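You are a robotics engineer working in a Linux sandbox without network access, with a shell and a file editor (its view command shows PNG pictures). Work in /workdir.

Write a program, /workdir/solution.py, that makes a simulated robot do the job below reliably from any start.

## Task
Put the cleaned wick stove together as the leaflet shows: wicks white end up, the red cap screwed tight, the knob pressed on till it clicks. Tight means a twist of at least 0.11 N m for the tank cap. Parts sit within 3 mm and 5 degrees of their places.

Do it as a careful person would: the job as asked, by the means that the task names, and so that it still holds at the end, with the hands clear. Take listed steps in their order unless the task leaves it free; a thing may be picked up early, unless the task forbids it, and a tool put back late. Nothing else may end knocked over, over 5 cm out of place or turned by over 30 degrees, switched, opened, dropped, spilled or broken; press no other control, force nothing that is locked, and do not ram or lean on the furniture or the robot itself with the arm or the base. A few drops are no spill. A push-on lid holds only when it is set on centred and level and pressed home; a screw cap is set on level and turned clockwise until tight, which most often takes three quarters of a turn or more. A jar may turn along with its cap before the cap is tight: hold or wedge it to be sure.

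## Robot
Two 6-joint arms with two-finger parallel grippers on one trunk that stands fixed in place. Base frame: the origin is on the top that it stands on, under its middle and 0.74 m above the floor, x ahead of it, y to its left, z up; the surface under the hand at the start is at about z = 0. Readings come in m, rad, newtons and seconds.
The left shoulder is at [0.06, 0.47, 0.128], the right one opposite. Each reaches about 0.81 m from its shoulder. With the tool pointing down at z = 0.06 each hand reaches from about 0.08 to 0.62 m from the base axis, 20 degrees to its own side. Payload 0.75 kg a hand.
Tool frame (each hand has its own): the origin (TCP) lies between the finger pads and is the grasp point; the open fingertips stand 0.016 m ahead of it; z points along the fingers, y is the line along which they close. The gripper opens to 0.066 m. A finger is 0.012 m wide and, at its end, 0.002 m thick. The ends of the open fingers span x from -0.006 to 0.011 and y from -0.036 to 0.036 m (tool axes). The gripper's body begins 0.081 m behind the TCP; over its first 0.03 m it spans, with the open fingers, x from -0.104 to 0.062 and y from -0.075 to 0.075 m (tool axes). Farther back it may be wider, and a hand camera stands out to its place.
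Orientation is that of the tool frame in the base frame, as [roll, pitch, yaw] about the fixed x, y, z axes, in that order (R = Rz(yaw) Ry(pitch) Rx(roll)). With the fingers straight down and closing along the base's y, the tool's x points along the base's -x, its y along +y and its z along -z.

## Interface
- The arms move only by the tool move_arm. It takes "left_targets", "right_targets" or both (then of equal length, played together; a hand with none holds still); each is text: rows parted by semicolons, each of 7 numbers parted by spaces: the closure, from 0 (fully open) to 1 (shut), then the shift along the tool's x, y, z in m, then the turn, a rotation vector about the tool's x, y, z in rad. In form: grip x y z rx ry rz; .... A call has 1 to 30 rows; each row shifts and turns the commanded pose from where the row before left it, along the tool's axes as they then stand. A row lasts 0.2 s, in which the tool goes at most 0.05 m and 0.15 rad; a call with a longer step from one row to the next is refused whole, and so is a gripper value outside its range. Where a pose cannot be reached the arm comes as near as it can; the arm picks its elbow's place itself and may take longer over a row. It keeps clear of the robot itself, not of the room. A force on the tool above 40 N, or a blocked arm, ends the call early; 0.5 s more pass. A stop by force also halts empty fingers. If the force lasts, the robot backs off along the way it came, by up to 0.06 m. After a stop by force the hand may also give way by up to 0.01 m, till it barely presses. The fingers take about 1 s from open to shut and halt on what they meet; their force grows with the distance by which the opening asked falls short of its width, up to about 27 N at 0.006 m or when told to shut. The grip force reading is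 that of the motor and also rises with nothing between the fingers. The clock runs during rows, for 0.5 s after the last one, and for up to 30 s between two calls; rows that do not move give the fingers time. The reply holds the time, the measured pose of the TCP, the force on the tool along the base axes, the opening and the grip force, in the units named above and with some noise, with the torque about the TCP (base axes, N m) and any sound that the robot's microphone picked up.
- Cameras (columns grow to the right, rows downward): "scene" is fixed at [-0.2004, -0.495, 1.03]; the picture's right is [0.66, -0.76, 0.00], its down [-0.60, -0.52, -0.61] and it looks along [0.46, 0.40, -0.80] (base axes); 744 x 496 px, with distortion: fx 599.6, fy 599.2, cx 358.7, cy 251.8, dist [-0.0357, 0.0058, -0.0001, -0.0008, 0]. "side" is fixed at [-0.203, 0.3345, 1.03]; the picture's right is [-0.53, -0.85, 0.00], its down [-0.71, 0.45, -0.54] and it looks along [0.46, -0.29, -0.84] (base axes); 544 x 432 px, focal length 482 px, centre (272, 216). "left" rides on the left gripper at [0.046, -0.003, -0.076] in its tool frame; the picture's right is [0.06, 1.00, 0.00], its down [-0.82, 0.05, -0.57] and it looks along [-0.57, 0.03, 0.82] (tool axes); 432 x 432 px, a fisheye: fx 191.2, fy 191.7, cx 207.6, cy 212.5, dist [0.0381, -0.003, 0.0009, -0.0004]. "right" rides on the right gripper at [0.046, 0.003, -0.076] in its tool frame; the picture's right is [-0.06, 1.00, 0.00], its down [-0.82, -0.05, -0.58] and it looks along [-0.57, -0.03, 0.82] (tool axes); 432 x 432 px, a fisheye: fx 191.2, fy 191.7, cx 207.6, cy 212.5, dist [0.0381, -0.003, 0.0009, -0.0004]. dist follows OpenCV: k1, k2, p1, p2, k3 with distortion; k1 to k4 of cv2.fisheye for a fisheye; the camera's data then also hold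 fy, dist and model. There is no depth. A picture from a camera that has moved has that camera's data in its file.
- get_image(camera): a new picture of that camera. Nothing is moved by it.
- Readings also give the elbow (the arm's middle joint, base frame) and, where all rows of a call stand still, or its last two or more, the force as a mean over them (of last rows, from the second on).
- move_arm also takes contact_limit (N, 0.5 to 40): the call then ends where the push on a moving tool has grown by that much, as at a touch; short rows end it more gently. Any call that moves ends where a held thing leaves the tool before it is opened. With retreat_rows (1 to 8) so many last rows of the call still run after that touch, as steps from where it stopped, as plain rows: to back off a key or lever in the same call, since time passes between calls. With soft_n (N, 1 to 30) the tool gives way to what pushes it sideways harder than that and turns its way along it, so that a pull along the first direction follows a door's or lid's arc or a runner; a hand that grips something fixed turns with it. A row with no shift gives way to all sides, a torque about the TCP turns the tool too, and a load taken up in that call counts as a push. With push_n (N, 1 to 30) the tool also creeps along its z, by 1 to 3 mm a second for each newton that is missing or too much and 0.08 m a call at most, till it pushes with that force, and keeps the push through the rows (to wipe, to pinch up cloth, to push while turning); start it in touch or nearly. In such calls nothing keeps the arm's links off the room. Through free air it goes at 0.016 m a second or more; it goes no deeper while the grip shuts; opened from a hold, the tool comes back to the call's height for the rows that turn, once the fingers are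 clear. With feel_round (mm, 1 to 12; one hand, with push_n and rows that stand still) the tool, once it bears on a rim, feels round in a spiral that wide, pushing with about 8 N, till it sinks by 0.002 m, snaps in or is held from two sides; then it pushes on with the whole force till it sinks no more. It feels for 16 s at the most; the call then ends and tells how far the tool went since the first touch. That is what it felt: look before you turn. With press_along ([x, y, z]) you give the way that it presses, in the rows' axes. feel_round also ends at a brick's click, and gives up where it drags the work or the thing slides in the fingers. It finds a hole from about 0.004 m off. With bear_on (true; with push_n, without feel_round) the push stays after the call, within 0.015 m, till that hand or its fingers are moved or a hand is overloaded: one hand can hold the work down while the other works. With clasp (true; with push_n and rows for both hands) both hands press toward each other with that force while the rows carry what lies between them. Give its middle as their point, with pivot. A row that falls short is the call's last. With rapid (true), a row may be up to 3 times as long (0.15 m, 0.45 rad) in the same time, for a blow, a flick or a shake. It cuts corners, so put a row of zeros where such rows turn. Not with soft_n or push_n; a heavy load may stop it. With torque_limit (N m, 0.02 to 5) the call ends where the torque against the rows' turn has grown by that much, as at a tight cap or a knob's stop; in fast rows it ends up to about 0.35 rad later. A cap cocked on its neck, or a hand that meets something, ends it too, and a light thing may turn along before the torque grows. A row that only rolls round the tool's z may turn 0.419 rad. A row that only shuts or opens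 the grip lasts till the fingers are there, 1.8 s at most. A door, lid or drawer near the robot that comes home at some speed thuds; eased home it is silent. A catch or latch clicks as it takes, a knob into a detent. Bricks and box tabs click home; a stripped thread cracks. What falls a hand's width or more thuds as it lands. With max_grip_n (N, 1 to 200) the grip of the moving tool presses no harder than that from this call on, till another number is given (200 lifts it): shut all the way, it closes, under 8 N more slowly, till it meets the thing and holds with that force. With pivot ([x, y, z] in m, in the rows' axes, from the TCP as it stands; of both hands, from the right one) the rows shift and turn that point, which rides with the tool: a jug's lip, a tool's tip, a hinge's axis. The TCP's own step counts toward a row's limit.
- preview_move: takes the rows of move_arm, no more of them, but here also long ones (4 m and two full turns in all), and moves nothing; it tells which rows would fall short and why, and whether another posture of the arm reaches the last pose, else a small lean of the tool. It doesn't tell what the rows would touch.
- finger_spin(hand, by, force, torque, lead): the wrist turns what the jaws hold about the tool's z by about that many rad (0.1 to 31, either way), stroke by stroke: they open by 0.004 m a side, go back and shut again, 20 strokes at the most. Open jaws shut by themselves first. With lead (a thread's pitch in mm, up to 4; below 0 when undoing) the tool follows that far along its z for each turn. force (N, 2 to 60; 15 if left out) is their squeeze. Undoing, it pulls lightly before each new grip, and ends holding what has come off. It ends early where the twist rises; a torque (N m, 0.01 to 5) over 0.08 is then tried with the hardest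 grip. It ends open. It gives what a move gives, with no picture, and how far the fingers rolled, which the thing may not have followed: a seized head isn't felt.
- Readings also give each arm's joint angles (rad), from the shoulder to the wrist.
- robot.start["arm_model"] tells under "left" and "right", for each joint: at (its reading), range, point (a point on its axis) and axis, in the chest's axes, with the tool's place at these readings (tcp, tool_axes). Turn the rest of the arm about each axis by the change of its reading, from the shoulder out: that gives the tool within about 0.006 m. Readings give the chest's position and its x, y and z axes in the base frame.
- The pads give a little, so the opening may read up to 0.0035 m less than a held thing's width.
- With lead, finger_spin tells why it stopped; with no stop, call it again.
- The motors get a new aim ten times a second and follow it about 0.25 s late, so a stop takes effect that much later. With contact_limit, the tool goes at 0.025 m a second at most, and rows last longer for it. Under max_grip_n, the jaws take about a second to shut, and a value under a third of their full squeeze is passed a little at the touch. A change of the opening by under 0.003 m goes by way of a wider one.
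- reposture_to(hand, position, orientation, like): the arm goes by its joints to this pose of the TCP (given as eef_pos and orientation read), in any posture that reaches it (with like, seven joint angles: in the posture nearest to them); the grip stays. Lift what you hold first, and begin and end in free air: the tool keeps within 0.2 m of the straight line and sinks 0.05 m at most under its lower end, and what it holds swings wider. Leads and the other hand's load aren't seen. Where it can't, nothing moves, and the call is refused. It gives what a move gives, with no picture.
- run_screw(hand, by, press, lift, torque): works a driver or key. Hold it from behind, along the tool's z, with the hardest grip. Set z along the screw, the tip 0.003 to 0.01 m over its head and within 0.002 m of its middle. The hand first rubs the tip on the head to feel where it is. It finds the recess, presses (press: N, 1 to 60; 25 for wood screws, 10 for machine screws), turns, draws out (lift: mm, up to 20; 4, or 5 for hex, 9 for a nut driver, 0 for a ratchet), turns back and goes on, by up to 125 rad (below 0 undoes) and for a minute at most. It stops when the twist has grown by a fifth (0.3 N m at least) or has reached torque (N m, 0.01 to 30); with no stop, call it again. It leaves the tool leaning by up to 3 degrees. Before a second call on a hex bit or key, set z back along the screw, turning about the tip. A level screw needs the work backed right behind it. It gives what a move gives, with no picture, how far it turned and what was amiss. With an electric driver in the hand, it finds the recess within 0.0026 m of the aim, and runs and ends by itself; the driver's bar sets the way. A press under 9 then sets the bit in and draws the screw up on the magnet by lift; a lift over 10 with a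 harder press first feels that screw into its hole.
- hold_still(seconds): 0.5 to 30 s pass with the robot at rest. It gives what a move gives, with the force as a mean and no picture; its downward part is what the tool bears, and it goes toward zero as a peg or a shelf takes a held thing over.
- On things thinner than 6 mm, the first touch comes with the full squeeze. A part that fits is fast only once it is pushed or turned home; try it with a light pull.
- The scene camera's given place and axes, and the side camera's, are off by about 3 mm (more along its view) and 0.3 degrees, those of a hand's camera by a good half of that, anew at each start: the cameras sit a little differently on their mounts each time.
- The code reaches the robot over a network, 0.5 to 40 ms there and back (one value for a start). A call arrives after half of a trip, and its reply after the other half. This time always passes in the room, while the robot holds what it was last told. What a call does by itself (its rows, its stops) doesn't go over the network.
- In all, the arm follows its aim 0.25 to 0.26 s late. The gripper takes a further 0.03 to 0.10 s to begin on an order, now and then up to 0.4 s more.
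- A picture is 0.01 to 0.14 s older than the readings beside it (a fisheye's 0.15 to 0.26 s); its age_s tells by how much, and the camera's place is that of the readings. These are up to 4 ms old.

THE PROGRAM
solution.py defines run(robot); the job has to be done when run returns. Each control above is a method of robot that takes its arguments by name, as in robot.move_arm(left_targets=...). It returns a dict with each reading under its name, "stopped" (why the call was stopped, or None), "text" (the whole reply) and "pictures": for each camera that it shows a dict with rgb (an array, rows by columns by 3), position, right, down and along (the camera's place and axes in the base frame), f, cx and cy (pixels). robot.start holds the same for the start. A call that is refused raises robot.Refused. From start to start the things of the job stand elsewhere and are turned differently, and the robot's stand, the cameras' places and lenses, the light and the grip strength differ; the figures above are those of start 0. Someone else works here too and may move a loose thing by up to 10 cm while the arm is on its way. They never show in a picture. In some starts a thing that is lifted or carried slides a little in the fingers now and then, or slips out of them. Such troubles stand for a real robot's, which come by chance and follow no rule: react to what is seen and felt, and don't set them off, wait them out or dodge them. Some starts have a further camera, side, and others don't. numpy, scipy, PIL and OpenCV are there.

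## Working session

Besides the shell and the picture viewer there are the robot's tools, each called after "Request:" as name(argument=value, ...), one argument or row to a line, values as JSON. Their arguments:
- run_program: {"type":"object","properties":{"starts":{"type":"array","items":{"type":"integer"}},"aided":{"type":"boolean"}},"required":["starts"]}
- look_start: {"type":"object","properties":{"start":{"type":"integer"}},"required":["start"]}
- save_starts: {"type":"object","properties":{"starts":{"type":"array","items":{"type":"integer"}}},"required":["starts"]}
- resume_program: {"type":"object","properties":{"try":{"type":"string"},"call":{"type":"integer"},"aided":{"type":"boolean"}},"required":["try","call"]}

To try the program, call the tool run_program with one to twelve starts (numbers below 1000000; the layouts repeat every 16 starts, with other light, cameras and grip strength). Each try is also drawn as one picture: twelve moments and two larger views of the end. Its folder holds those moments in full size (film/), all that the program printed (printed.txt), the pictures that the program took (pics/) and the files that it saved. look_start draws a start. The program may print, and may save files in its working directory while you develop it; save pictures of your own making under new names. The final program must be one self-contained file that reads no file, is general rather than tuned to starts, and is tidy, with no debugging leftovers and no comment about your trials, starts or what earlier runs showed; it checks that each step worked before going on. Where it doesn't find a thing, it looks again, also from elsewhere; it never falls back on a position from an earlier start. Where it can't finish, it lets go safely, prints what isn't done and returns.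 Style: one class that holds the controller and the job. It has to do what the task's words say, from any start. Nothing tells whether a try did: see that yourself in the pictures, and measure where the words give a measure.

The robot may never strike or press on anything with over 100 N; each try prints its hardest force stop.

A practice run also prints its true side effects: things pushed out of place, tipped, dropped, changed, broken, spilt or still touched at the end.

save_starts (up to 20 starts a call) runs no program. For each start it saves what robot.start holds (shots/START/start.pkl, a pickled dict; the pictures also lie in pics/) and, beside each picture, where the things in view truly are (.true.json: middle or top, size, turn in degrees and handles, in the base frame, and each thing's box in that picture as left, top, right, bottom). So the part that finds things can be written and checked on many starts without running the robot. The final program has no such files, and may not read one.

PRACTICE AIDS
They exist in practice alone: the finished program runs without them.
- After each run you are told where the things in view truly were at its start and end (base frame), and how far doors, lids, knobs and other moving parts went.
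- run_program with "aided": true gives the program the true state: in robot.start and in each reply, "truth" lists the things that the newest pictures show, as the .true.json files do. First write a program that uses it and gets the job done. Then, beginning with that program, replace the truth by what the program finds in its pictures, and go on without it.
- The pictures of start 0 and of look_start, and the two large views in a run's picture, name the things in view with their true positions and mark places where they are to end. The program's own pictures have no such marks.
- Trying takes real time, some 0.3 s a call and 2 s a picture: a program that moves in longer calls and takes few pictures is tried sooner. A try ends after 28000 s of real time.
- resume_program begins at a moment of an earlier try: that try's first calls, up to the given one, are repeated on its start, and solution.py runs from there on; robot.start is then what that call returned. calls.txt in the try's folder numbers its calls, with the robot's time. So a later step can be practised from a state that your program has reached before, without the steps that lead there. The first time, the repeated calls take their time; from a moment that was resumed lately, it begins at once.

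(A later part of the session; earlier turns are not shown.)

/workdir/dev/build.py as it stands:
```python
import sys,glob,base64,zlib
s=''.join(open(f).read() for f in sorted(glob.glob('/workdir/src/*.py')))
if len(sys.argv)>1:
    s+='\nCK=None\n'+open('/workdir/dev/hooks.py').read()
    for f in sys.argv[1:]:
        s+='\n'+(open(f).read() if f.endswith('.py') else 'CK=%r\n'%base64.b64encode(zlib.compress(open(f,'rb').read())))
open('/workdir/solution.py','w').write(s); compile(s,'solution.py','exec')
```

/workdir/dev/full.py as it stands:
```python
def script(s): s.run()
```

Request:
run_program(
  starts=[5008,5009,5010,5011,5012,5014,5015,5017,5018,5020,5021,5023],
)

```text
start 5008: the program ran to its end; ended at 1098 s after 951 calls; force stops 0; side effects: none; picture: runs/029_start5008/film.png
truly, at the start (base frame, m): fuel strainer middle [0.12, -0.015, 0.009], turned 96.0 degrees; burner ring middle [0.271, -0.459, 0.024], turned -90.0 degrees; stove wick middle [0.258, 0.378, 0.038], turned -94.0 degrees; stove wick middle [0.255, 0.344, 0.038], turned -94.0 degrees; stove wick middle [0.253, 0.309, 0.038], turned -94.0 degrees; stove wick middle [0.251, 0.274, 0.038], turned -94.0 degrees; stove wick middle [0.248, 0.239, 0.038], turned -94.0 degrees; stove wick middle [0.246, 0.204, 0.038], turned -94.0 degrees; stove wick middle [0.244, 0.169, 0.038], turned -94.0 degrees; stove wick middle [0.242, 0.134, 0.038], turned -94.0 degrees; inner sleeve middle [0.319, -0.295, 0.039], turned -90.0 degrees; middle sleeve middle [0.458, -0.481, 0.047], turned -90.0 degrees; outer sleeve middle [0.447, -0.325, 0.054], turned -90.0 degrees; flame spreader middle [0.083, -0.135, 0.014], turned -34.0 degrees; pot stand middle [0.399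, 0.246, 0.02], turned -94.0 degrees; tank cap middle [0.197, 0.26, 0.013], turned -94.0 degrees
truly, at the end (base frame, m): fuel strainer middle [0.238, -0.116, 0.073], turned 34.0 degrees; burner ring middle [0.335, -0.076, 0.128], turned -44.0 degrees; stove wick middle [0.316, -0.033, 0.114], turned 176.0 degrees; stove wick middle [0.29, -0.059, 0.114], turned -135.0 degrees; stove wick middle [0.352, -0.032, 0.114], turned -94.0 degrees; stove wick middle [0.291, -0.096, 0.114], turned -71.0 degrees; stove wick middle [0.378, -0.057, 0.114], turned -77.0 degrees; stove wick middle [0.317, -0.121, 0.114], turned -92.0 degrees; stove wick middle [0.379, -0.094, 0.114], turned -64.0 degrees; stove wick middle [0.353, -0.12, 0.114], turned -63.0 degrees; inner sleeve middle [0.336, -0.075, 0.147], turned -58.0 degrees; middle sleeve middle [0.336, -0.075, 0.155], turned -60.0 degrees; outer sleeve middle [0.336, -0.076, 0.162], turned -44.0 degrees; flame spreader middle [0.336, -0.074, 0.188], turned -63.0 degrees; pot stand middle [0.33, -0.086, 0.216], turned 151.0 degrees; tank cap middle [0.238, -0.116, 0.08], turned -151.0 degrees
The stove is put together.

start 5009: the program ran to its end; ended at 1135 s after 969 calls; force stops 0; side effects: none; picture: runs/029_start5009/film.png
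truly, at the start (base frame, m): fuel strainer middle [0.222, 0.455, 0.009], turned 112.0 degrees; burner ring middle [0.236, -0.471, 0.024], turned -88.0 degrees; stove wick middle [0.263, 0.367, 0.038], turned -90.0 degrees; stove wick middle [0.263, 0.332, 0.038], turned -90.0 degrees; stove wick middle [0.263, 0.297, 0.038], turned -90.0 degrees; stove wick middle [0.263, 0.262, 0.038], turned -90.0 degrees; stove wick middle [0.263, 0.227, 0.038], turned -90.0 degrees; stove wick middle [0.263, 0.192, 0.038], turned -90.0 degrees; stove wick middle [0.263, 0.157, 0.038], turned -90.0 degrees; stove wick middle [0.263, 0.122, 0.038], turned -90.0 degrees; inner sleeve middle [0.134, -0.161, 0.035], turned 99.0 degrees; middle sleeve middle [0.424, -0.488, 0.047], turned -88.0 degrees; outer sleeve middle [0.408, -0.332, 0.054], turned -88.0 degrees; flame spreader middle [0.188, -0.308, 0.018], turned -88.0 degrees; pot stand middle [0.413, 0.245, 0.02], turned -90.0 degrees; tank cap middle [0.222, 0.247, 0.013], turned -18.0 degrees
truly, at the end (base frame, m): fuel strainer middle [0.238, -0.115, 0.073], turned -85.0 degrees; burner ring middle [0.336, -0.076, 0.128], turned -44.0 degrees; stove wick middle [0.316, -0.032, 0.114], turned 168.0 degrees; stove wick middle [0.29, -0.058, 0.114], turned -90.0 degrees; stove wick middle [0.352, -0.032, 0.114], turned -88.0 degrees; stove wick middle [0.29, -0.095, 0.114], turned -72.0 degrees; stove wick middle [0.379, -0.057, 0.114], turned -73.0 degrees; stove wick middle [0.317, -0.121, 0.114], turned -75.0 degrees; stove wick middle [0.379, -0.095, 0.114], turned -74.0 degrees; stove wick middle [0.354, -0.12, 0.114], turned -58.0 degrees; inner sleeve middle [0.336, -0.075, 0.147], turned 85.0 degrees; middle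 sleeve middle [0.335, -0.076, 0.155], turned -27.0 degrees; outer sleeve middle [0.336, -0.076, 0.162], turned -42.0 degrees; flame spreader middle [0.337, -0.074, 0.188], turned -72.0 degrees; pot stand middle [0.344, -0.077, 0.216], turned -89.0 degrees; tank cap middle [0.238, -0.115, 0.08], turned -77.0 degrees
The stove is put together.

start 5010: the program ran to its end; ended at 1118 s after 948 calls; force stops 0; side effects: none; picture: runs/029_start5010/film.png
truly, at the start (base frame, m): fuel strainer middle [0.226, 0.37, 0.013], turned -164.0 degrees; burner ring middle [0.239, -0.475, 0.024], turned -87.0 degrees; stove wick middle [0.263, 0.367, 0.038], turned -90.0 degrees; stove wick middle [0.263, 0.332, 0.038], turned -90.0 degrees; stove wick middle [0.263, 0.297, 0.038], turned -90.0 degrees; stove wick middle [0.263, 0.262, 0.038], turned -90.0 degrees; stove wick middle [0.263, 0.227, 0.038], turned -90.0 degrees; stove wick middle [0.263, 0.192, 0.038], turned -90.0 degrees; stove wick middle [0.263, 0.157, 0.038], turned -90.0 degrees; stove wick middle [0.263, 0.122, 0.038], turned -90.0 degrees; inner sleeve middle [0.278, -0.309, 0.039], turned -87.0 degrees; middle sleeve middle [0.427, -0.487, 0.047], turned -87.0 degrees; outer sleeve middle [0.408, -0.332, 0.054], turned -87.0 degrees; flame spreader middle [0.12, -0.149, 0.014], turned 70.0 degrees; pot stand middle [0.413, 0.245, 0.02], turned -90.0 degrees; tank cap middle [0.21, 0.245, 0.013], turned -90.0 degrees
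truly, at the end (base frame, m): fuel strainer middle [0.238, -0.115, 0.073], turned 76.0 degrees; burner ring middle [0.335, -0.075, 0.128], turned -44.0 degrees; stove wick middle [0.315, -0.033, 0.114], turned -179.0 degrees; stove wick middle [0.29, -0.059, 0.114], turned -133.0 degrees; stove wick middle [0.352, -0.032, 0.114], turned -90.0 degrees; stove wick middle [0.29, -0.096, 0.114], turned -75.0 degrees; stove wick middle [0.317, -0.121, 0.114], turned -60.0 degrees; inner sleeve middle [0.335, -0.075, 0.147], turned -56.0 degrees; middle sleeve middle [0.335, -0.075, 0.155], turned -70.0 degrees; outer sleeve middle [0.335, -0.076, 0.162], turned -41.0 degrees; flame spreader middle [0.335, -0.075, 0.188], turned 55.0 degrees; pot stand middle [0.344, -0.075, 0.216], turned -89.0 degrees; tank cap middle [0.238, -0.115, 0.08], turned -149.0 degrees; wick knob middle [0.237, -0.041, 0.091], turned -179.0 degrees; burner tray middle [0.32, -0.407, 0.007], turned -87.0 degrees; wick tray middle [0.354, 0.246, 0.014], turned -90.0 degrees
The stove is put together.

start 5011: the program ran to its end; ended at 1076 s after 954 calls; force stops 0; side effects: none; picture: runs/029_start5011/film.png
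truly, at the start (base frame, m): fuel strainer middle [0.135, 0.236, 0.009], turned -169.0 degrees; burner ring middle [0.246, -0.493, 0.024], turned -94.0 degrees; stove wick middle [0.263, 0.367, 0.038], turned -90.0 degrees; stove wick middle [0.263, 0.332, 0.038], turned -90.0 degrees; stove wick middle [0.263, 0.297, 0.038], turned -90.0 degrees; stove wick middle [0.263, 0.262, 0.038], turned -90.0 degrees; stove wick middle [0.263, 0.227, 0.038], turned -90.0 degrees; stove wick middle [0.263, 0.192, 0.038], turned -90.0 degrees; stove wick middle [0.263, 0.157, 0.038], turned -90.0 degrees; stove wick middle [0.263, 0.122, 0.038], turned -90.0 degrees; inner sleeve middle [0.305, -0.333, 0.039], turned -94.0 degrees; middle sleeve middle [0.431, -0.528, 0.047], turned -94.0 degrees; outer sleeve middle [0.431, -0.372, 0.054], turned -94.0 degrees; flame spreader middle [0.137, -0.161, 0.014], turned -46.0 degrees; pot stand middle [0.413, 0.245, 0.02], turned -90.0 degrees; tank cap middle [0.21, 0.245, 0.013], turned -90.0 degrees
truly, at the end (base frame, m): fuel strainer middle [0.239, -0.114, 0.073], turned 175.0 degrees; burner ring middle [0.335, -0.075, 0.128], turned -44.0 degrees; stove wick middle [0.316, -0.032, 0.114], turned -178.0 degrees; stove wick middle [0.29, -0.058, 0.114], turned -90.0 degrees; stove wick middle [0.353, -0.031, 0.114], turned -90.0 degrees; stove wick middle [0.291, -0.095, 0.114], turned -75.0 degrees; stove wick middle [0.379, -0.057, 0.114], turned -73.0 degrees; stove wick middle [0.317, -0.121, 0.114], turned -59.0 degrees; stove wick middle [0.379, -0.094, 0.114], turned -59.0 degrees; stove wick middle [0.353, -0.12, 0.114], turned -58.0 degrees; inner sleeve middle [0.336, -0.075, 0.147], turned -64.0 degrees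; middle sleeve middle [0.335, -0.075, 0.155], turned -64.0 degrees; outer sleeve middle [0.335, -0.076, 0.162], turned -49.0 degrees; flame spreader middle [0.336, -0.074, 0.188], turned -60.0 degrees; pot stand middle [0.344, -0.076, 0.216], turned -89.0 degrees; tank cap middle [0.238, -0.115, 0.08], turned -164.0 degrees
The stove is put together.

start 5012: the program ran to its end; ended at 1358 s after 1196 calls; force stops 0; side effects: none; picture: runs/029_start5012/film.png
truly, at the start (base frame, m): fuel strainer middle [0.305, 0.418, 0.009], turned -130.0 degrees; burner ring middle [0.251, -0.485, 0.024], turned -94.0 degrees; stove wick middle [0.263, 0.367, 0.038], turned -90.0 degrees; stove wick middle [0.263, 0.332, 0.038], turned -90.0 degrees; stove wick middle [0.263, 0.297, 0.038], turned -90.0 degrees; stove wick middle [0.263, 0.262, 0.038], turned -90.0 degrees; stove wick middle [0.263, 0.227, 0.038], turned -90.0 degrees; stove wick middle [0.263, 0.192, 0.038], turned -90.0 degrees; stove wick middle [0.263, 0.157, 0.038], turned -90.0 degrees; stove wick middle [0.263, 0.122, 0.038], turned -90.0 degrees; inner sleeve middle [0.122, -0.088, 0.035], turned -165.0 degrees; middle sleeve middle [0.436, -0.521, 0.047], turned -94.0 degrees; outer sleeve middle [0.436, -0.364, 0.054], turned -94.0 degrees; flame spreader middle [0.219, -0.319, 0.018], turned -94.0 degrees; pot stand middle [0.413, 0.245, 0.02], turned -90.0 degrees; tank cap middle [0.21, 0.245, 0.013], turned -90.0 degrees
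truly, at the end (base frame, m): fuel strainer middle [0.238, -0.115, 0.073], turned -143.0 degrees; burner ring middle [0.335, -0.076, 0.128], turned -44.0 degrees; stove wick middle [0.316, -0.033, 0.114], turned -179.0 degrees; stove wick middle [0.29, -0.059, 0.114], turned -90.0 degrees; stove wick middle [0.352, -0.032, 0.114], turned -90.0 degrees; stove wick middle [0.29, -0.096, 0.114], turned -90.0 degrees; stove wick middle [0.379, -0.058, 0.114], turned -75.0 degrees; stove wick middle [0.317, -0.121, 0.114], turned -59.0 degrees; stove wick middle [0.379, -0.094, 0.114], turned -59.0 degrees; stove wick middle [0.353, -0.12, 0.114], turned -89.0 degrees; inner sleeve middle [0.335, -0.075, 0.147], turned -178.0 degrees; middle sleeve middle [0.335, -0.075, 0.155], turned -64.0 degrees; outer sleeve middle [0.336, -0.076, 0.162], turned -49.0 degrees; flame spreader middle [0.336, -0.074, 0.188], turned -80.0 degrees; pot stand middle [0.345, -0.077, 0.216], turned -89.0 degrees; tank cap middle [0.238, -0.115, 0.08], turned -164.0 degrees
Trying again: the stand does not go in.
The stove is put together.

start 5014: the program ran to its end; ended at 1095 s after 949 calls; force stops 0; side effects: none; picture: runs/029_start5014/film.png
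truly, at the start (base frame, m): fuel strainer middle [0.304, 0.458, 0.009], turned -61.0 degrees; burner ring middle [0.223, -0.452, 0.024], turned -95.0 degrees; stove wick middle [0.233, 0.355, 0.038], turned -84.0 degrees; stove wick middle [0.236, 0.321, 0.038], turned -84.0 degrees; stove wick middle [0.239, 0.286, 0.038], turned -84.0 degrees; stove wick middle [0.243, 0.251, 0.038], turned -84.0 degrees; stove wick middle [0.246, 0.216, 0.038], turned -84.0 degrees; stove wick middle [0.25, 0.181, 0.038], turned -84.0 degrees; stove wick middle [0.253, 0.146, 0.038], turned -84.0 degrees; stove wick middle [0.256, 0.112, 0.038], turned -84.0 degrees; inner sleeve middle [0.12, -0.081, 0.035], turned 119.0 degrees; middle sleeve middle [0.408, -0.49, 0.047], turned -95.0 degrees; outer sleeve middle [0.409, -0.333, 0.054], turned -95.0 degrees; flame spreader middle [0.192, -0.285, 0.018], turned -95.0 degrees; pot stand middle [0.394, 0.248, 0.02], turned -84.0 degrees; tank cap middle [0.192, 0.228, 0.013], turned -84.0 degrees
truly, at the end (base frame, m): fuel strainer middle [0.238, -0.114, 0.073], turned -146.0 degrees; burner ring middle [0.336, -0.075, 0.128], turned -44.0 degrees; stove wick middle [0.316, -0.032, 0.114], turned -172.0 degrees; stove wick middle [0.29, -0.058, 0.114], turned -82.0 degrees; stove wick middle [0.353, -0.032, 0.114], turned -82.0 degrees; stove wick middle [0.291, -0.095, 0.114], turned -83.0 degrees; stove wick middle [0.378, -0.057, 0.114], turned -82.0 degrees; stove wick middle [0.317, -0.121, 0.114], turned -88.0 degrees; stove wick middle [0.38, -0.094, 0.114], turned -73.0 degrees; stove wick middle [0.353, -0.12, 0.114], turned -47.0 degrees; inner sleeve middle [0.335, -0.075, 0.147], turned 107.0 degrees;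 middle sleeve middle [0.335, -0.075, 0.155], turned -65.0 degrees; outer sleeve middle [0.336, -0.075, 0.162], turned -49.0 degrees; flame spreader middle [0.336, -0.075, 0.188], turned -90.0 degrees; pot stand middle [0.33, -0.084, 0.216], turned 151.0 degrees; tank cap middle [0.238, -0.114, 0.08], turned -173.0 degrees
The stove is put together.

start 5015: the program ran to its end; ended at 1095 s after 919 calls; force stops 0; side effects: none; picture: runs/029_start5015/film.png
truly, at the start (base frame, m): fuel strainer middle [0.36, 0.111, 0.013], turned 178.0 degrees; burner ring middle [0.247, -0.466, 0.024], turned 7.0 degrees; stove wick middle [0.244, 0.364, 0.038], turned -87.0 degrees; stove wick middle [0.246, 0.329, 0.038], turned -87.0 degrees; stove wick middle [0.248, 0.294, 0.038], turned -87.0 degrees; stove wick middle [0.25, 0.259, 0.038], turned -87.0 degrees; stove wick middle [0.252, 0.224, 0.038], turned -87.0 degrees; stove wick middle [0.253, 0.19, 0.038], turned -87.0 degrees; stove wick middle [0.255, 0.155, 0.038], turned -87.0 degrees; stove wick middle [0.257, 0.12, 0.038], turned -87.0 degrees; inner sleeve middle [0.106, -0.196, 0.035], turned 86.0 degrees; middle sleeve middle [0.439, -0.502, 0.047], turned -89.0 degrees; outer sleeve middle [0.426, -0.346, 0.054], turned -89.0 degrees; flame spreader middle [0.11, -0.085, 0.014], turned 7.0 degrees; pot stand middle [0.4, 0.25, 0.02], turned -87.0 degrees; tank cap middle [0.198, 0.239, 0.013], turned -87.0 degrees
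truly, at the end (base frame, m): fuel strainer middle [0.238, -0.117, 0.073], turned -179.0 degrees; burner ring middle [0.336, -0.076, 0.128], turned 46.0 degrees; stove wick middle [0.316, -0.033, 0.114], turned -170.0 degrees; stove wick middle [0.29, -0.06, 0.114], turned -85.0 degrees; stove wick middle [0.352, -0.032, 0.114], turned -86.0 degrees; stove wick middle [0.291, -0.096, 0.114], turned -86.0 degrees; stove wick middle [0.378, -0.057, 0.114], turned -73.0 degrees; stove wick middle [0.317, -0.121, 0.114], turned -73.0 degrees; stove wick middle [0.379, -0.095, 0.114], turned -72.0 degrees; stove wick middle [0.353, -0.121, 0.114], turned -85.0 degrees; inner sleeve middle [0.336, -0.075, 0.147], turned 73.0 degrees; middle sleeve middle [0.336, -0.076, 0.155], turned -58.0 degrees; outer sleeve middle [0.335, -0.077, 0.162], turned -44.0 degrees; flame spreader middle [0.336, -0.075, 0.188], turned -22.0 degrees; pot stand middle [0.33, -0.085, 0.216], turned 151.0 degrees; tank cap middle [0.238, -0.116, 0.08], turned -161.0 degrees
The stove is put together.

start 5017: the program ran to its end; ended at 1189 s after 993 calls; force stops 0; side effects: none; picture: runs/029_start5017/film.png
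truly, at the start (base frame, m): fuel strainer middle [0.303, 0.46, 0.009], turned 31.0 degrees; burner ring middle [0.267, -0.49, 0.024], turned -89.0 degrees; stove wick middle [0.244, 0.361, 0.038], turned -90.0 degrees; stove wick middle [0.244, 0.326, 0.038], turned -90.0 degrees; stove wick middle [0.244, 0.291, 0.038], turned -90.0 degrees; stove wick middle [0.243, 0.256, 0.038], turned -90.0 degrees; stove wick middle [0.243, 0.221, 0.038], turned -90.0 degrees; stove wick middle [0.243, 0.186, 0.038], turned -90.0 degrees; stove wick middle [0.243, 0.151, 0.038], turned -90.0 degrees; stove wick middle [0.243, 0.116, 0.038], turned -90.0 degrees; inner sleeve middle [0.136, 0.017, 0.035], turned -81.0 degrees; middle sleeve middle [0.455, -0.508, 0.047], turned -89.0 degrees; outer sleeve middle [0.44, -0.352, 0.054], turned -89.0 degrees; flame spreader middle [0.219, -0.328, 0.018], turned -89.0 degrees; pot stand middle [0.393, 0.238, 0.02], turned -90.0 degrees; tank cap middle [0.19, 0.239, 0.013], turned -90.0 degrees
truly, at the end (base frame, m): fuel strainer middle [0.238, -0.113, 0.073], turned -59.0 degrees; burner ring middle [0.336, -0.075, 0.128], turned -45.0 degrees; stove wick middle [0.316, -0.031, 0.114], turned 179.0 degrees; stove wick middle [0.29, -0.057, 0.114], turned -91.0 degrees; stove wick middle [0.353, -0.031, 0.114], turned -90.0 degrees; stove wick middle [0.29, -0.094, 0.114], turned -76.0 degrees; stove wick middle [0.379, -0.057, 0.114], turned -75.0 degrees; stove wick middle [0.316, -0.119, 0.114], turned -74.0 degrees; stove wick middle [0.379, -0.093, 0.114], turned -60.0 degrees; stove wick middle [0.353, -0.119, 0.114], turned -58.0 degrees; inner sleeve middle [0.335, -0.075, 0.147], turned -95.0 degrees; middle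 sleeve middle [0.335, -0.075, 0.155], turned -58.0 degrees; outer sleeve middle [0.336, -0.075, 0.162], turned -41.0 degrees; flame spreader middle [0.336, -0.074, 0.188], turned -73.0 degrees; pot stand middle [0.345, -0.076, 0.216], turned -90.0 degrees; tank cap middle [0.238, -0.113, 0.08], turned -150.0 degrees
Trying again: the stand slipped out of the fingers.
The stove is put together.

start 5018: the program ran to its end; ended at 1062 s after 939 calls; force stops 0; side effects: none; picture: runs/029_start5018/film.png
truly, at the start (base frame, m): fuel strainer middle [0.065, 0.259, 0.009], turned 109.0 degrees; burner ring middle [0.236, -0.465, 0.024], turned -97.0 degrees; stove wick middle [0.263, 0.368, 0.038], turned -90.0 degrees; stove wick middle [0.263, 0.333, 0.038], turned -90.0 degrees; stove wick middle [0.263, 0.298, 0.038], turned -90.0 degrees; stove wick middle [0.263, 0.263, 0.038], turned -90.0 degrees; stove wick middle [0.263, 0.228, 0.038], turned -90.0 degrees; stove wick middle [0.263, 0.193, 0.038], turned -90.0 degrees; stove wick middle [0.263, 0.158, 0.038], turned -90.0 degrees; stove wick middle [0.263, 0.123, 0.038], turned -90.0 degrees; inner sleeve middle [0.258, -0.293, 0.039], turned -78.0 degrees; middle sleeve middle [0.419, -0.51, 0.047], turned -97.0 degrees; outer sleeve middle [0.427, -0.354, 0.054], turned -97.0 degrees; flame spreader middle [0.109, -0.166, 0.014], turned -24.0 degrees; pot stand middle [0.413, 0.245, 0.02], turned -90.0 degrees; tank cap middle [0.225, 0.243, 0.013], turned -84.0 degrees
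truly, at the end (base frame, m): fuel strainer middle [0.238, -0.114, 0.073], turned 74.0 degrees; burner ring middle [0.335, -0.075, 0.128], turned -44.0 degrees; stove wick middle [0.316, -0.032, 0.114], turned -179.0 degrees; stove wick middle [0.29, -0.058, 0.114], turned -89.0 degrees; stove wick middle [0.353, -0.031, 0.114], turned -88.0 degrees; stove wick middle [0.291, -0.095, 0.114], turned -75.0 degrees; stove wick middle [0.379, -0.057, 0.114], turned -74.0 degrees; stove wick middle [0.317, -0.12, 0.114], turned -74.0 degrees; stove wick middle [0.379, -0.094, 0.114], turned -59.0 degrees; stove wick middle [0.354, -0.12, 0.114], turned -62.0 degrees; inner sleeve middle [0.336, -0.074, 0.147], turned -62.0 degrees; middle sleeve middle [0.335, -0.076, 0.155], turned -67.0 degrees; outer sleeve middle [0.335, -0.075, 0.162], turned -51.0 degrees; flame spreader middle [0.336, -0.073, 0.188], turned -39.0 degrees; pot stand middle [0.329, -0.085, 0.216], turned 151.0 degrees; tank cap middle [0.238, -0.114, 0.08], turned -172.0 degrees
The stove is put together.

start 5020: the program ran to its end; ended at 1132 s after 929 calls; force stops 0; side effects: none; picture: runs/029_start5020/film.png
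truly, at the start (base frame, m): fuel strainer middle [0.025, 0.319, 0.009], turned 90.0 degrees; burner ring middle [0.242, -0.5, 0.024], turned -89.0 degrees; stove wick middle [0.263, 0.367, 0.038], turned -90.0 degrees; stove wick middle [0.263, 0.332, 0.038], turned -90.0 degrees; stove wick middle [0.263, 0.297, 0.038], turned -90.0 degrees; stove wick middle [0.263, 0.262, 0.038], turned -90.0 degrees; stove wick middle [0.263, 0.227, 0.038], turned -90.0 degrees; stove wick middle [0.263, 0.192, 0.038], turned -90.0 degrees; stove wick middle [0.263, 0.157, 0.038], turned -90.0 degrees; stove wick middle [0.263, 0.122, 0.038], turned -90.0 degrees; inner sleeve middle [0.287, -0.335, 0.039], turned -89.0 degrees; middle sleeve middle [0.429, -0.519, 0.047], turned -89.0 degrees; outer sleeve middle [0.415, -0.363, 0.054], turned -89.0 degrees; flame spreader middle [0.195, -0.337, 0.018], turned -89.0 degrees; pot stand middle [0.413, 0.245, 0.02], turned -90.0 degrees; tank cap middle [0.21, 0.245, 0.013], turned -90.0 degrees
truly, at the end (base frame, m): fuel strainer middle [0.239, -0.116, 0.073], turned -14.0 degrees; burner ring middle [0.336, -0.076, 0.128], turned -44.0 degrees; stove wick middle [0.316, -0.033, 0.114], turned -180.0 degrees; stove wick middle [0.29, -0.059, 0.114], turned -136.0 degrees; stove wick middle [0.352, -0.032, 0.114], turned -89.0 degrees; stove wick middle [0.291, -0.096, 0.114], turned -74.0 degrees; stove wick middle [0.379, -0.058, 0.114], turned -74.0 degrees; stove wick middle [0.318, -0.122, 0.114], turned -59.0 degrees; stove wick middle [0.38, -0.094, 0.114], turned -59.0 degrees; stove wick middle [0.354, -0.122, 0.114], turned -89.0 degrees; inner sleeve middle [0.335, -0.076, 0.147], turned -58.0 degrees;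 middle sleeve middle [0.336, -0.076, 0.155], turned -58.0 degrees; outer sleeve middle [0.335, -0.077, 0.162], turned -43.0 degrees; flame spreader middle [0.335, -0.075, 0.188], turned -73.0 degrees; pot stand middle [0.33, -0.085, 0.216], turned 151.0 degrees; tank cap middle [0.238, -0.116, 0.08], turned -164.0 degrees
The stove is put together.

start 5021: the program ran to its end; ended at 1164 s after 1022 calls; force stops 0; side effects: none; picture: runs/029_start5021/film.png
truly, at the start (base frame, m): fuel strainer middle [0.133, 0.321, 0.009], turned -49.0 degrees; burner ring middle [0.24, -0.48, 0.024], turned -85.0 degrees; stove wick middle [0.263, 0.367, 0.038], turned -90.0 degrees; stove wick middle [0.263, 0.332, 0.038], turned -90.0 degrees; stove wick middle [0.263, 0.297, 0.038], turned -90.0 degrees; stove wick middle [0.263, 0.262, 0.038], turned -90.0 degrees; stove wick middle [0.263, 0.227, 0.038], turned -90.0 degrees; stove wick middle [0.263, 0.192, 0.038], turned -90.0 degrees; stove wick middle [0.263, 0.157, 0.038], turned -90.0 degrees; stove wick middle [0.263, 0.122, 0.038], turned -90.0 degrees; inner sleeve middle [0.124, -0.118, 0.035], turned 86.0 degrees; middle sleeve middle [0.429, -0.487, 0.047], turned -85.0 degrees; outer sleeve middle [0.405, -0.332, 0.054], turned -85.0 degrees; flame spreader middle [0.25, -0.326, 0.018], turned 143.0 degrees; pot stand middle [0.413, 0.245, 0.02], turned -90.0 degrees; tank cap middle [0.21, 0.245, 0.013], turned -90.0 degrees
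truly, at the end (base frame, m): fuel strainer middle [0.238, -0.114, 0.073], turned -177.0 degrees; burner ring middle [0.335, -0.076, 0.128], turned -44.0 degrees; stove wick middle [0.317, -0.032, 0.114], turned -179.0 degrees; stove wick middle [0.29, -0.058, 0.114], turned -95.0 degrees; stove wick middle [0.353, -0.031, 0.114], turned -104.0 degrees; stove wick middle [0.29, -0.095, 0.114], turned -73.0 degrees; stove wick middle [0.379, -0.057, 0.114], turned -74.0 degrees; stove wick middle [0.317, -0.12, 0.114], turned -63.0 degrees; stove wick middle [0.379, -0.094, 0.114], turned -60.0 degrees; stove wick middle [0.353, -0.12, 0.114], turned -61.0 degrees; inner sleeve middle [0.336, -0.075, 0.147], turned 73.0 degrees; middle sleeve middle [0.335, -0.075, 0.155], turned -69.0 degrees; outer sleeve middle [0.335, -0.076, 0.162], turned -39.0 degrees; flame spreader middle [0.335, -0.075, 0.188], turned 174.0 degrees; pot stand middle [0.344, -0.076, 0.216], turned -89.0 degrees; tank cap middle [0.238, -0.114, 0.08], turned -164.0 degrees
The stove is put together.

start 5023: the program ran to its end; ended at 1101 s after 951 calls; force stops 0; side effects: none; picture: runs/029_start5023/film.png
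truly, at the start (base frame, m): fuel strainer middle [0.081, 0.117, 0.009], turned 179.0 degrees; burner ring middle [0.271, -0.459, 0.024], turned -90.0 degrees; stove wick middle [0.263, 0.368, 0.038], turned -90.0 degrees; stove wick middle [0.263, 0.333, 0.038], turned -90.0 degrees; stove wick middle [0.263, 0.298, 0.038], turned -90.0 degrees; stove wick middle [0.263, 0.263, 0.038], turned -90.0 degrees; stove wick middle [0.263, 0.228, 0.038], turned -90.0 degrees; stove wick middle [0.263, 0.193, 0.038], turned -90.0 degrees; stove wick middle [0.263, 0.158, 0.038], turned -90.0 degrees; stove wick middle [0.263, 0.123, 0.038], turned -90.0 degrees; inner sleeve middle [0.319, -0.295, 0.039], turned -90.0 degrees; middle sleeve middle [0.458, -0.481, 0.047], turned -90.0 degrees; outer sleeve middle [0.447, -0.325, 0.054], turned -90.0 degrees; flame spreader middle [0.079, -0.243, 0.014], turned -156.0 degrees; pot stand middle [0.413, 0.245, 0.02], turned -90.0 degrees; tank cap middle [0.21, 0.245, 0.013], turned -90.0 degrees
truly, at the end (base frame, m): fuel strainer middle [0.238, -0.114, 0.073], turned 179.0 degrees; burner ring middle [0.335, -0.075, 0.128], turned -45.0 degrees; stove wick middle [0.316, -0.032, 0.114], turned 180.0 degrees; stove wick middle [0.289, -0.058, 0.114], turned -91.0 degrees; stove wick middle [0.352, -0.031, 0.114], turned -90.0 degrees; stove wick middle [0.291, -0.095, 0.114], turned -75.0 degrees; stove wick middle [0.379, -0.057, 0.114], turned -75.0 degrees; stove wick middle [0.317, -0.12, 0.114], turned -59.0 degrees; stove wick middle [0.379, -0.094, 0.114], turned -59.0 degrees; stove wick middle [0.354, -0.12, 0.114], turned -59.0 degrees; inner sleeve middle [0.336, -0.075, 0.147], turned -59.0 degrees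; middle sleeve middle [0.335, -0.076, 0.155], turned -60.0 degrees; outer sleeve middle [0.336, -0.075, 0.162], turned -44.0 degrees; flame spreader middle [0.336, -0.074, 0.188], turned 175.0 degrees; pot stand middle [0.344, -0.076, 0.216], turned -89.0 degrees; tank cap middle [0.238, -0.114, 0.08], turned -164.0 degrees
The stove is put together.
```

```bash
cd /workdir; ls runs/029_start5012 runs/029_start5012/film; ls runs/029_start5012/pics | grep png | wc -l; ls runs/029_start5012/pics | grep png | tail -70 | tr '\n' ' '; awk '$1>=895{printf "%s ", substr($4,1,1)}' runs/029_start5012/calls.txt
```

```text
runs/029_start5012:
calls.txt
film
film.png
pics
printed.txt
solution.py

runs/029_start5012/film:
00_0s.png
01_40s.png
02_78s.png
03_168s.png
04_236s.png
05_331s.png
06_460s.png
07_630s.png
08_822s.png
09_1014s.png
10_1185s.png
11_1358s.png
263
719_left.png 721_right.png 732_left.png 737_left.png 739_right.png 742_left.png 745_left.png 749_left.png 753_left.png 756_right.png 759_right.png 761_left.png 765_left.png 767_right.png 781_left.png 786_left.png 788_right.png 792_right.png 796_right.png 800_right.png 802_left.png 806_left.png 808_right.png 812_right.png 814_left.png 821_right.png 825_right.png 827_left.png 831_right.png 837_right.png 841_right.png 843_left.png 846_left.png 848_right.png 853_right.png 855_left.png 864_right.png 868_right.png 870_left.png 874_right.png 878_right.png 883_right.png 885_left.png 890_left.png 892_right.png 896_right.png 898_left.png 904_right.png 908_right.png 910_left.png 913_right.png 918_right.png 923_right.png 926_left.png 929_left.png 931_right.png 936_right.png 938_left.png 951_right.png 955_right.png 957_left.png 961_left.png 964_left.png 969_left.png 974_left.png 976_right.png 981_right.png 983_left.png 988_left.png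 990_right.png m h g m m h g h g m m h g m h g m r m h g r m m h g h g m m m h g h g m r r h g h g r r r r r r r r r r r r m m h g m h g m r r r r h g h g r r r r r r r r r r r r m m h g m h g m r h g h g r r r r r r r r r r r r m h g m h g m r h g h g r r r r r r m m h g m h g m r h g h g r r r r r r m m h g m h g m r h g h g r r r r m m h g m m m h g m r r r r r r r r r h g r r r r r r m h g m m m m m h g m h g m h g m m h g m m h g r r m m h g h g m m h g h g m r r r r h g h g r r r r r r m m h g m h g m r r r r r r r h g h g r r r r r r r r r r r r m m h g m h g m r h g h g r r r r r m m h g m m h g h g m m 
```

View /workdir/runs/029_start5012/film.png

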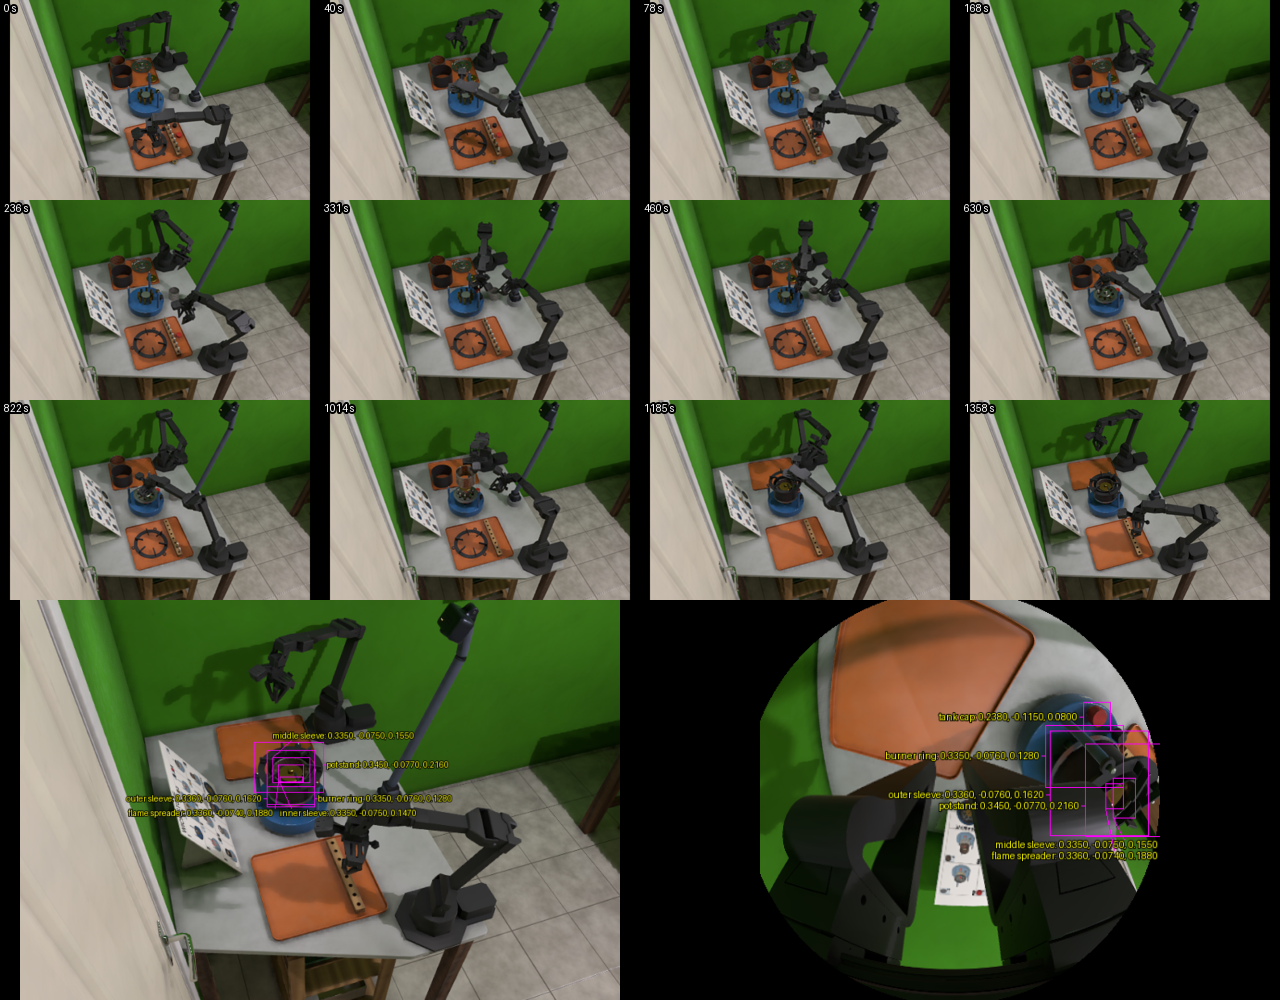

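```bash
cd /workdir && python3 - <<'E'
import glob,os,cv2,numpy as np
fs=sorted(glob.glob('runs/029_start5012/pics/*.png'),key=lambda f:int(os.path.basename(f).split('_')[0]))
fs=[f for f in fs if int(os.path.basename(f).split('_')[0])>=955]
print([os.path.basename(f)[:-4] for f in fs])
E
awk '$1>=895 && $1<=1000 && $4=="get_image"{printf "%s ", $1}' runs/029_start5012/calls.txt; cat runs/029_start5012/pics/988_left.json | head -c 600
```

```text
['955_right', '957_left', '961_left', '964_left', '969_left', '974_left', '976_right', '981_right', '983_left', '988_left', '990_right', '1007_left', '1010_left', '1017_left', '1019_right', '1035_left', '1038_left', '1042_left', '1044_right', '1059_left', '1062_left', '1066_left', '1068_right', '1078_left', '1081_left', '1086_left', '1088_right', '1098_left', '1101_left', '1105_left', '1107_right', '1115_left', '1120_left', '1132_left', '1141_left', '1149_left', '1152_left', '1155_left', '1159_left', '1163_left', '1169_left', '1171_right', '1175_right', '1177_left', '1184_left', '1186_right', '1196_left', '1199_left', '1210_left', '1212_right', '1228_left', '1231_left', '1235_left', '1237_right', '1246_left', '1250_left', '1252_right']
897 901 903 907 910 915 920 922 927 929 934 936 952 955 962 964 980 983 987 989 {"position": [0.3062, 0.0293, 0.2997], "right": [0.8952, -0.4455, -0.0172], "down": [-0.2035, -0.4424, 0.8734], "along": [-0.3967, -0.7783, -0.4867], "f": 191.2, "cx": 207.6, "cy": 212.5, "fy": 191.7, "dist": [0.0381, -0.003, 0.0009, -0.0004], "model": "fisheye", "age_s": 0.156}
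```

```bash
cd /workdir && python3 - <<'E'
import cv2,numpy as np
n=['974_left','988_left','1007_left','1035_left','1078_left','1246_left','990_right','1237_right']
im=[cv2.imread(f'runs/029_start5012/pics/{k}.png') for k in n]
im=[cv2.putText(np.uint8(255*(cv2.resize(i[20:320,60:360],None,fx=1.4,fy=1.4)/255)**.65),k,(5,20),0,.6,(0,255,255),2) for i,k in zip(im,n)]
cv2.imwrite('v/s5012.png',np.vstack([np.hstack(im[:4]),np.hstack(im[4:])]))
E
python3 dev/build.py dev/full.py
```

```text
(no output)
```

View /workdir/v/s5012.png

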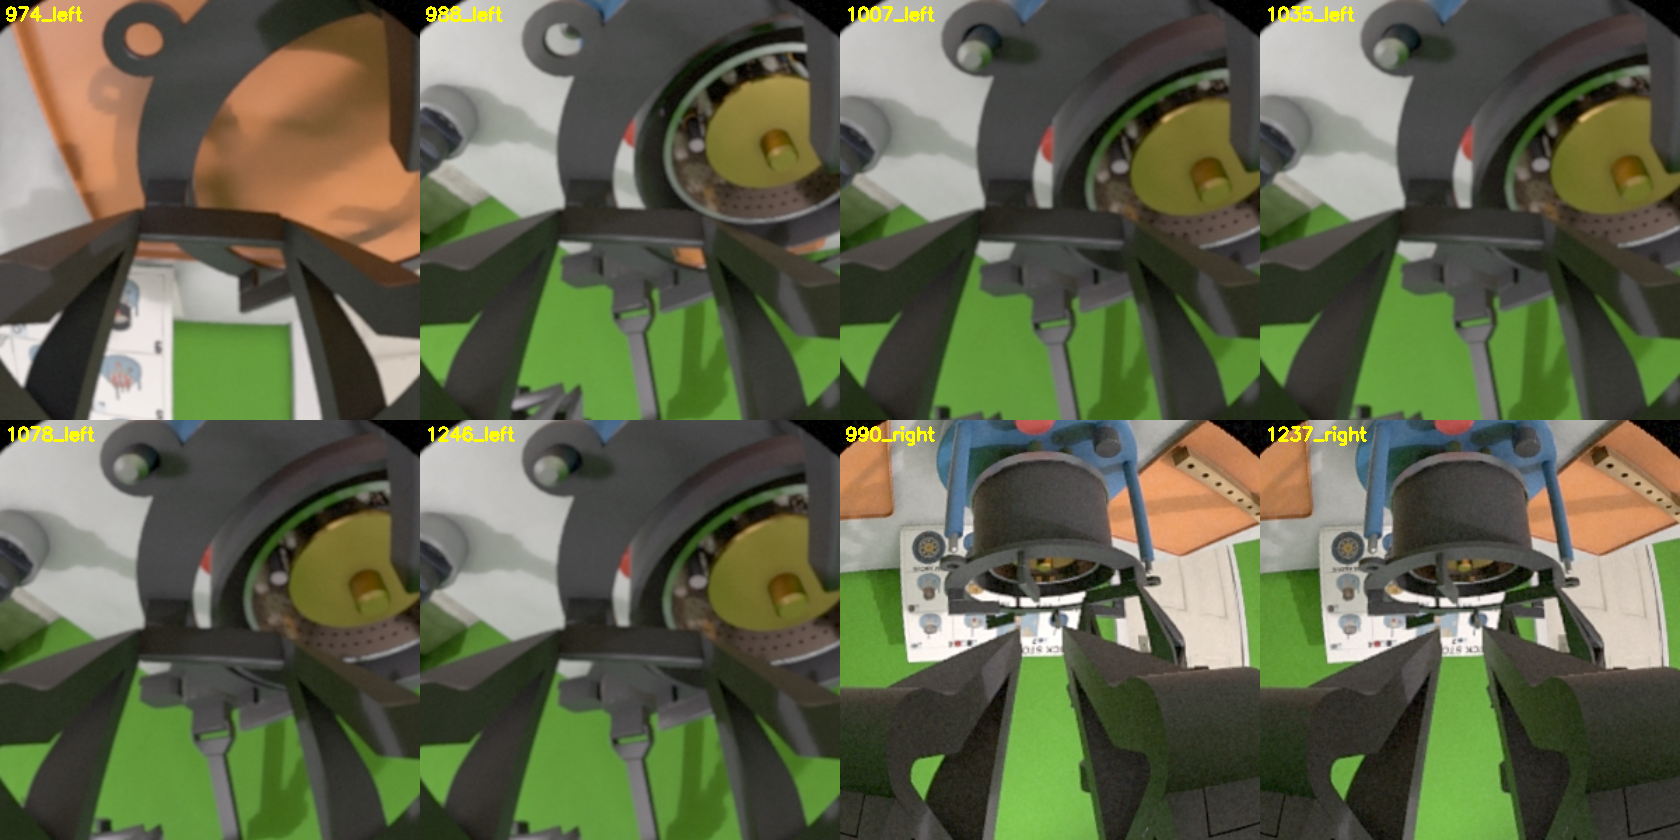

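Request:
run_program(
  starts=[5012,5021],
  aided=true,
)

```text
start 5012: the program ran to its end; ended at 1065 s after 936 calls; force stops 0; side effects: none; picture: runs/030_start5012/film.png
truly, at the start (base frame, m): fuel strainer middle [0.305, 0.418, 0.009], turned -130.0 degrees; burner ring middle [0.251, -0.485, 0.024], turned -94.0 degrees; stove wick middle [0.263, 0.367, 0.038], turned -90.0 degrees; stove wick middle [0.263, 0.332, 0.038], turned -90.0 degrees; stove wick middle [0.263, 0.297, 0.038], turned -90.0 degrees; stove wick middle [0.263, 0.262, 0.038], turned -90.0 degrees; stove wick middle [0.263, 0.227, 0.038], turned -90.0 degrees; stove wick middle [0.263, 0.192, 0.038], turned -90.0 degrees; stove wick middle [0.263, 0.157, 0.038], turned -90.0 degrees; stove wick middle [0.263, 0.122, 0.038], turned -90.0 degrees; inner sleeve middle [0.122, -0.088, 0.035], turned -165.0 degrees; middle sleeve middle [0.436, -0.521, 0.047], turned -94.0 degrees; outer sleeve middle [0.436, -0.364, 0.054], turned -94.0 degrees; flame spreader middle [0.219, -0.319, 0.018], turned -94.0 degrees; pot stand middle [0.413, 0.245, 0.02], turned -90.0 degrees; tank cap middle [0.21, 0.245, 0.013], turned -90.0 degrees
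truly, at the end (base frame, m): fuel strainer middle [0.238, -0.115, 0.073], turned -144.0 degrees; burner ring middle [0.335, -0.075, 0.128], turned -45.0 degrees; stove wick middle [0.317, -0.032, 0.114], turned 178.0 degrees; stove wick middle [0.29, -0.058, 0.114], turned -91.0 degrees; stove wick middle [0.352, -0.032, 0.114], turned -92.0 degrees; stove wick middle [0.291, -0.095, 0.114], turned -92.0 degrees; stove wick middle [0.379, -0.057, 0.114], turned -75.0 degrees; stove wick middle [0.317, -0.121, 0.114], turned -61.0 degrees; stove wick middle [0.38, -0.094, 0.114], turned -74.0 degrees; stove wick middle [0.354, -0.12, 0.114], turned -90.0 degrees; inner sleeve middle [0.336, -0.075, 0.147], turned -180.0 degrees; middle sleeve middle [0.336, -0.075, 0.155], turned -65.0 degrees; outer sleeve middle [0.336, -0.076, 0.162], turned -50.0 degrees; flame spreader middle [0.337, -0.075, 0.188], turned -80.0 degrees; pot stand middle [0.345, -0.077, 0.216], turned -90.0 degrees; tank cap middle [0.238, -0.114, 0.08], turned -166.0 degrees
The stove is put together.

start 5021: the program ran to its end; ended at 1092 s after 922 calls; force stops 0; side effects: none; picture: runs/030_start5021/film.png
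truly, at the start (base frame, m): fuel strainer middle [0.133, 0.321, 0.009], turned -49.0 degrees; burner ring middle [0.24, -0.48, 0.024], turned -85.0 degrees; stove wick middle [0.263, 0.367, 0.038], turned -90.0 degrees; stove wick middle [0.263, 0.332, 0.038], turned -90.0 degrees; stove wick middle [0.263, 0.297, 0.038], turned -90.0 degrees; stove wick middle [0.263, 0.262, 0.038], turned -90.0 degrees; stove wick middle [0.263, 0.227, 0.038], turned -90.0 degrees; stove wick middle [0.263, 0.192, 0.038], turned -90.0 degrees; stove wick middle [0.263, 0.157, 0.038], turned -90.0 degrees; stove wick middle [0.263, 0.122, 0.038], turned -90.0 degrees; inner sleeve middle [0.124, -0.118, 0.035], turned 86.0 degrees; middle sleeve middle [0.429, -0.487, 0.047], turned -85.0 degrees; outer sleeve middle [0.405, -0.332, 0.054], turned -85.0 degrees; flame spreader middle [0.25, -0.326, 0.018], turned 143.0 degrees; pot stand middle [0.413, 0.245, 0.02], turned -90.0 degrees; tank cap middle [0.21, 0.245, 0.013], turned -90.0 degrees
truly, at the end (base frame, m): fuel strainer middle [0.238, -0.116, 0.073], turned -179.0 degrees; burner ring middle [0.336, -0.076, 0.128], turned -44.0 degrees; stove wick middle [0.316, -0.034, 0.114], turned -178.0 degrees; stove wick middle [0.29, -0.059, 0.114], turned -89.0 degrees; stove wick middle [0.352, -0.032, 0.114], turned -89.0 degrees; stove wick middle [0.29, -0.096, 0.114], turned -73.0 degrees; stove wick middle [0.379, -0.058, 0.114], turned -75.0 degrees; stove wick middle [0.317, -0.121, 0.114], turned -89.0 degrees; stove wick middle [0.379, -0.095, 0.114], turned -59.0 degrees; stove wick middle [0.354, -0.121, 0.114], turned -39.0 degrees; inner sleeve middle [0.336, -0.076, 0.147], turned 72.0 degrees; middle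 sleeve middle [0.336, -0.076, 0.155], turned -69.0 degrees; outer sleeve middle [0.336, -0.076, 0.162], turned -39.0 degrees; flame spreader middle [0.336, -0.075, 0.188], turned 174.0 degrees; pot stand middle [0.344, -0.076, 0.216], turned -89.0 degrees; tank cap middle [0.238, -0.116, 0.08], turned -177.0 degrees
The stove is put together.
```

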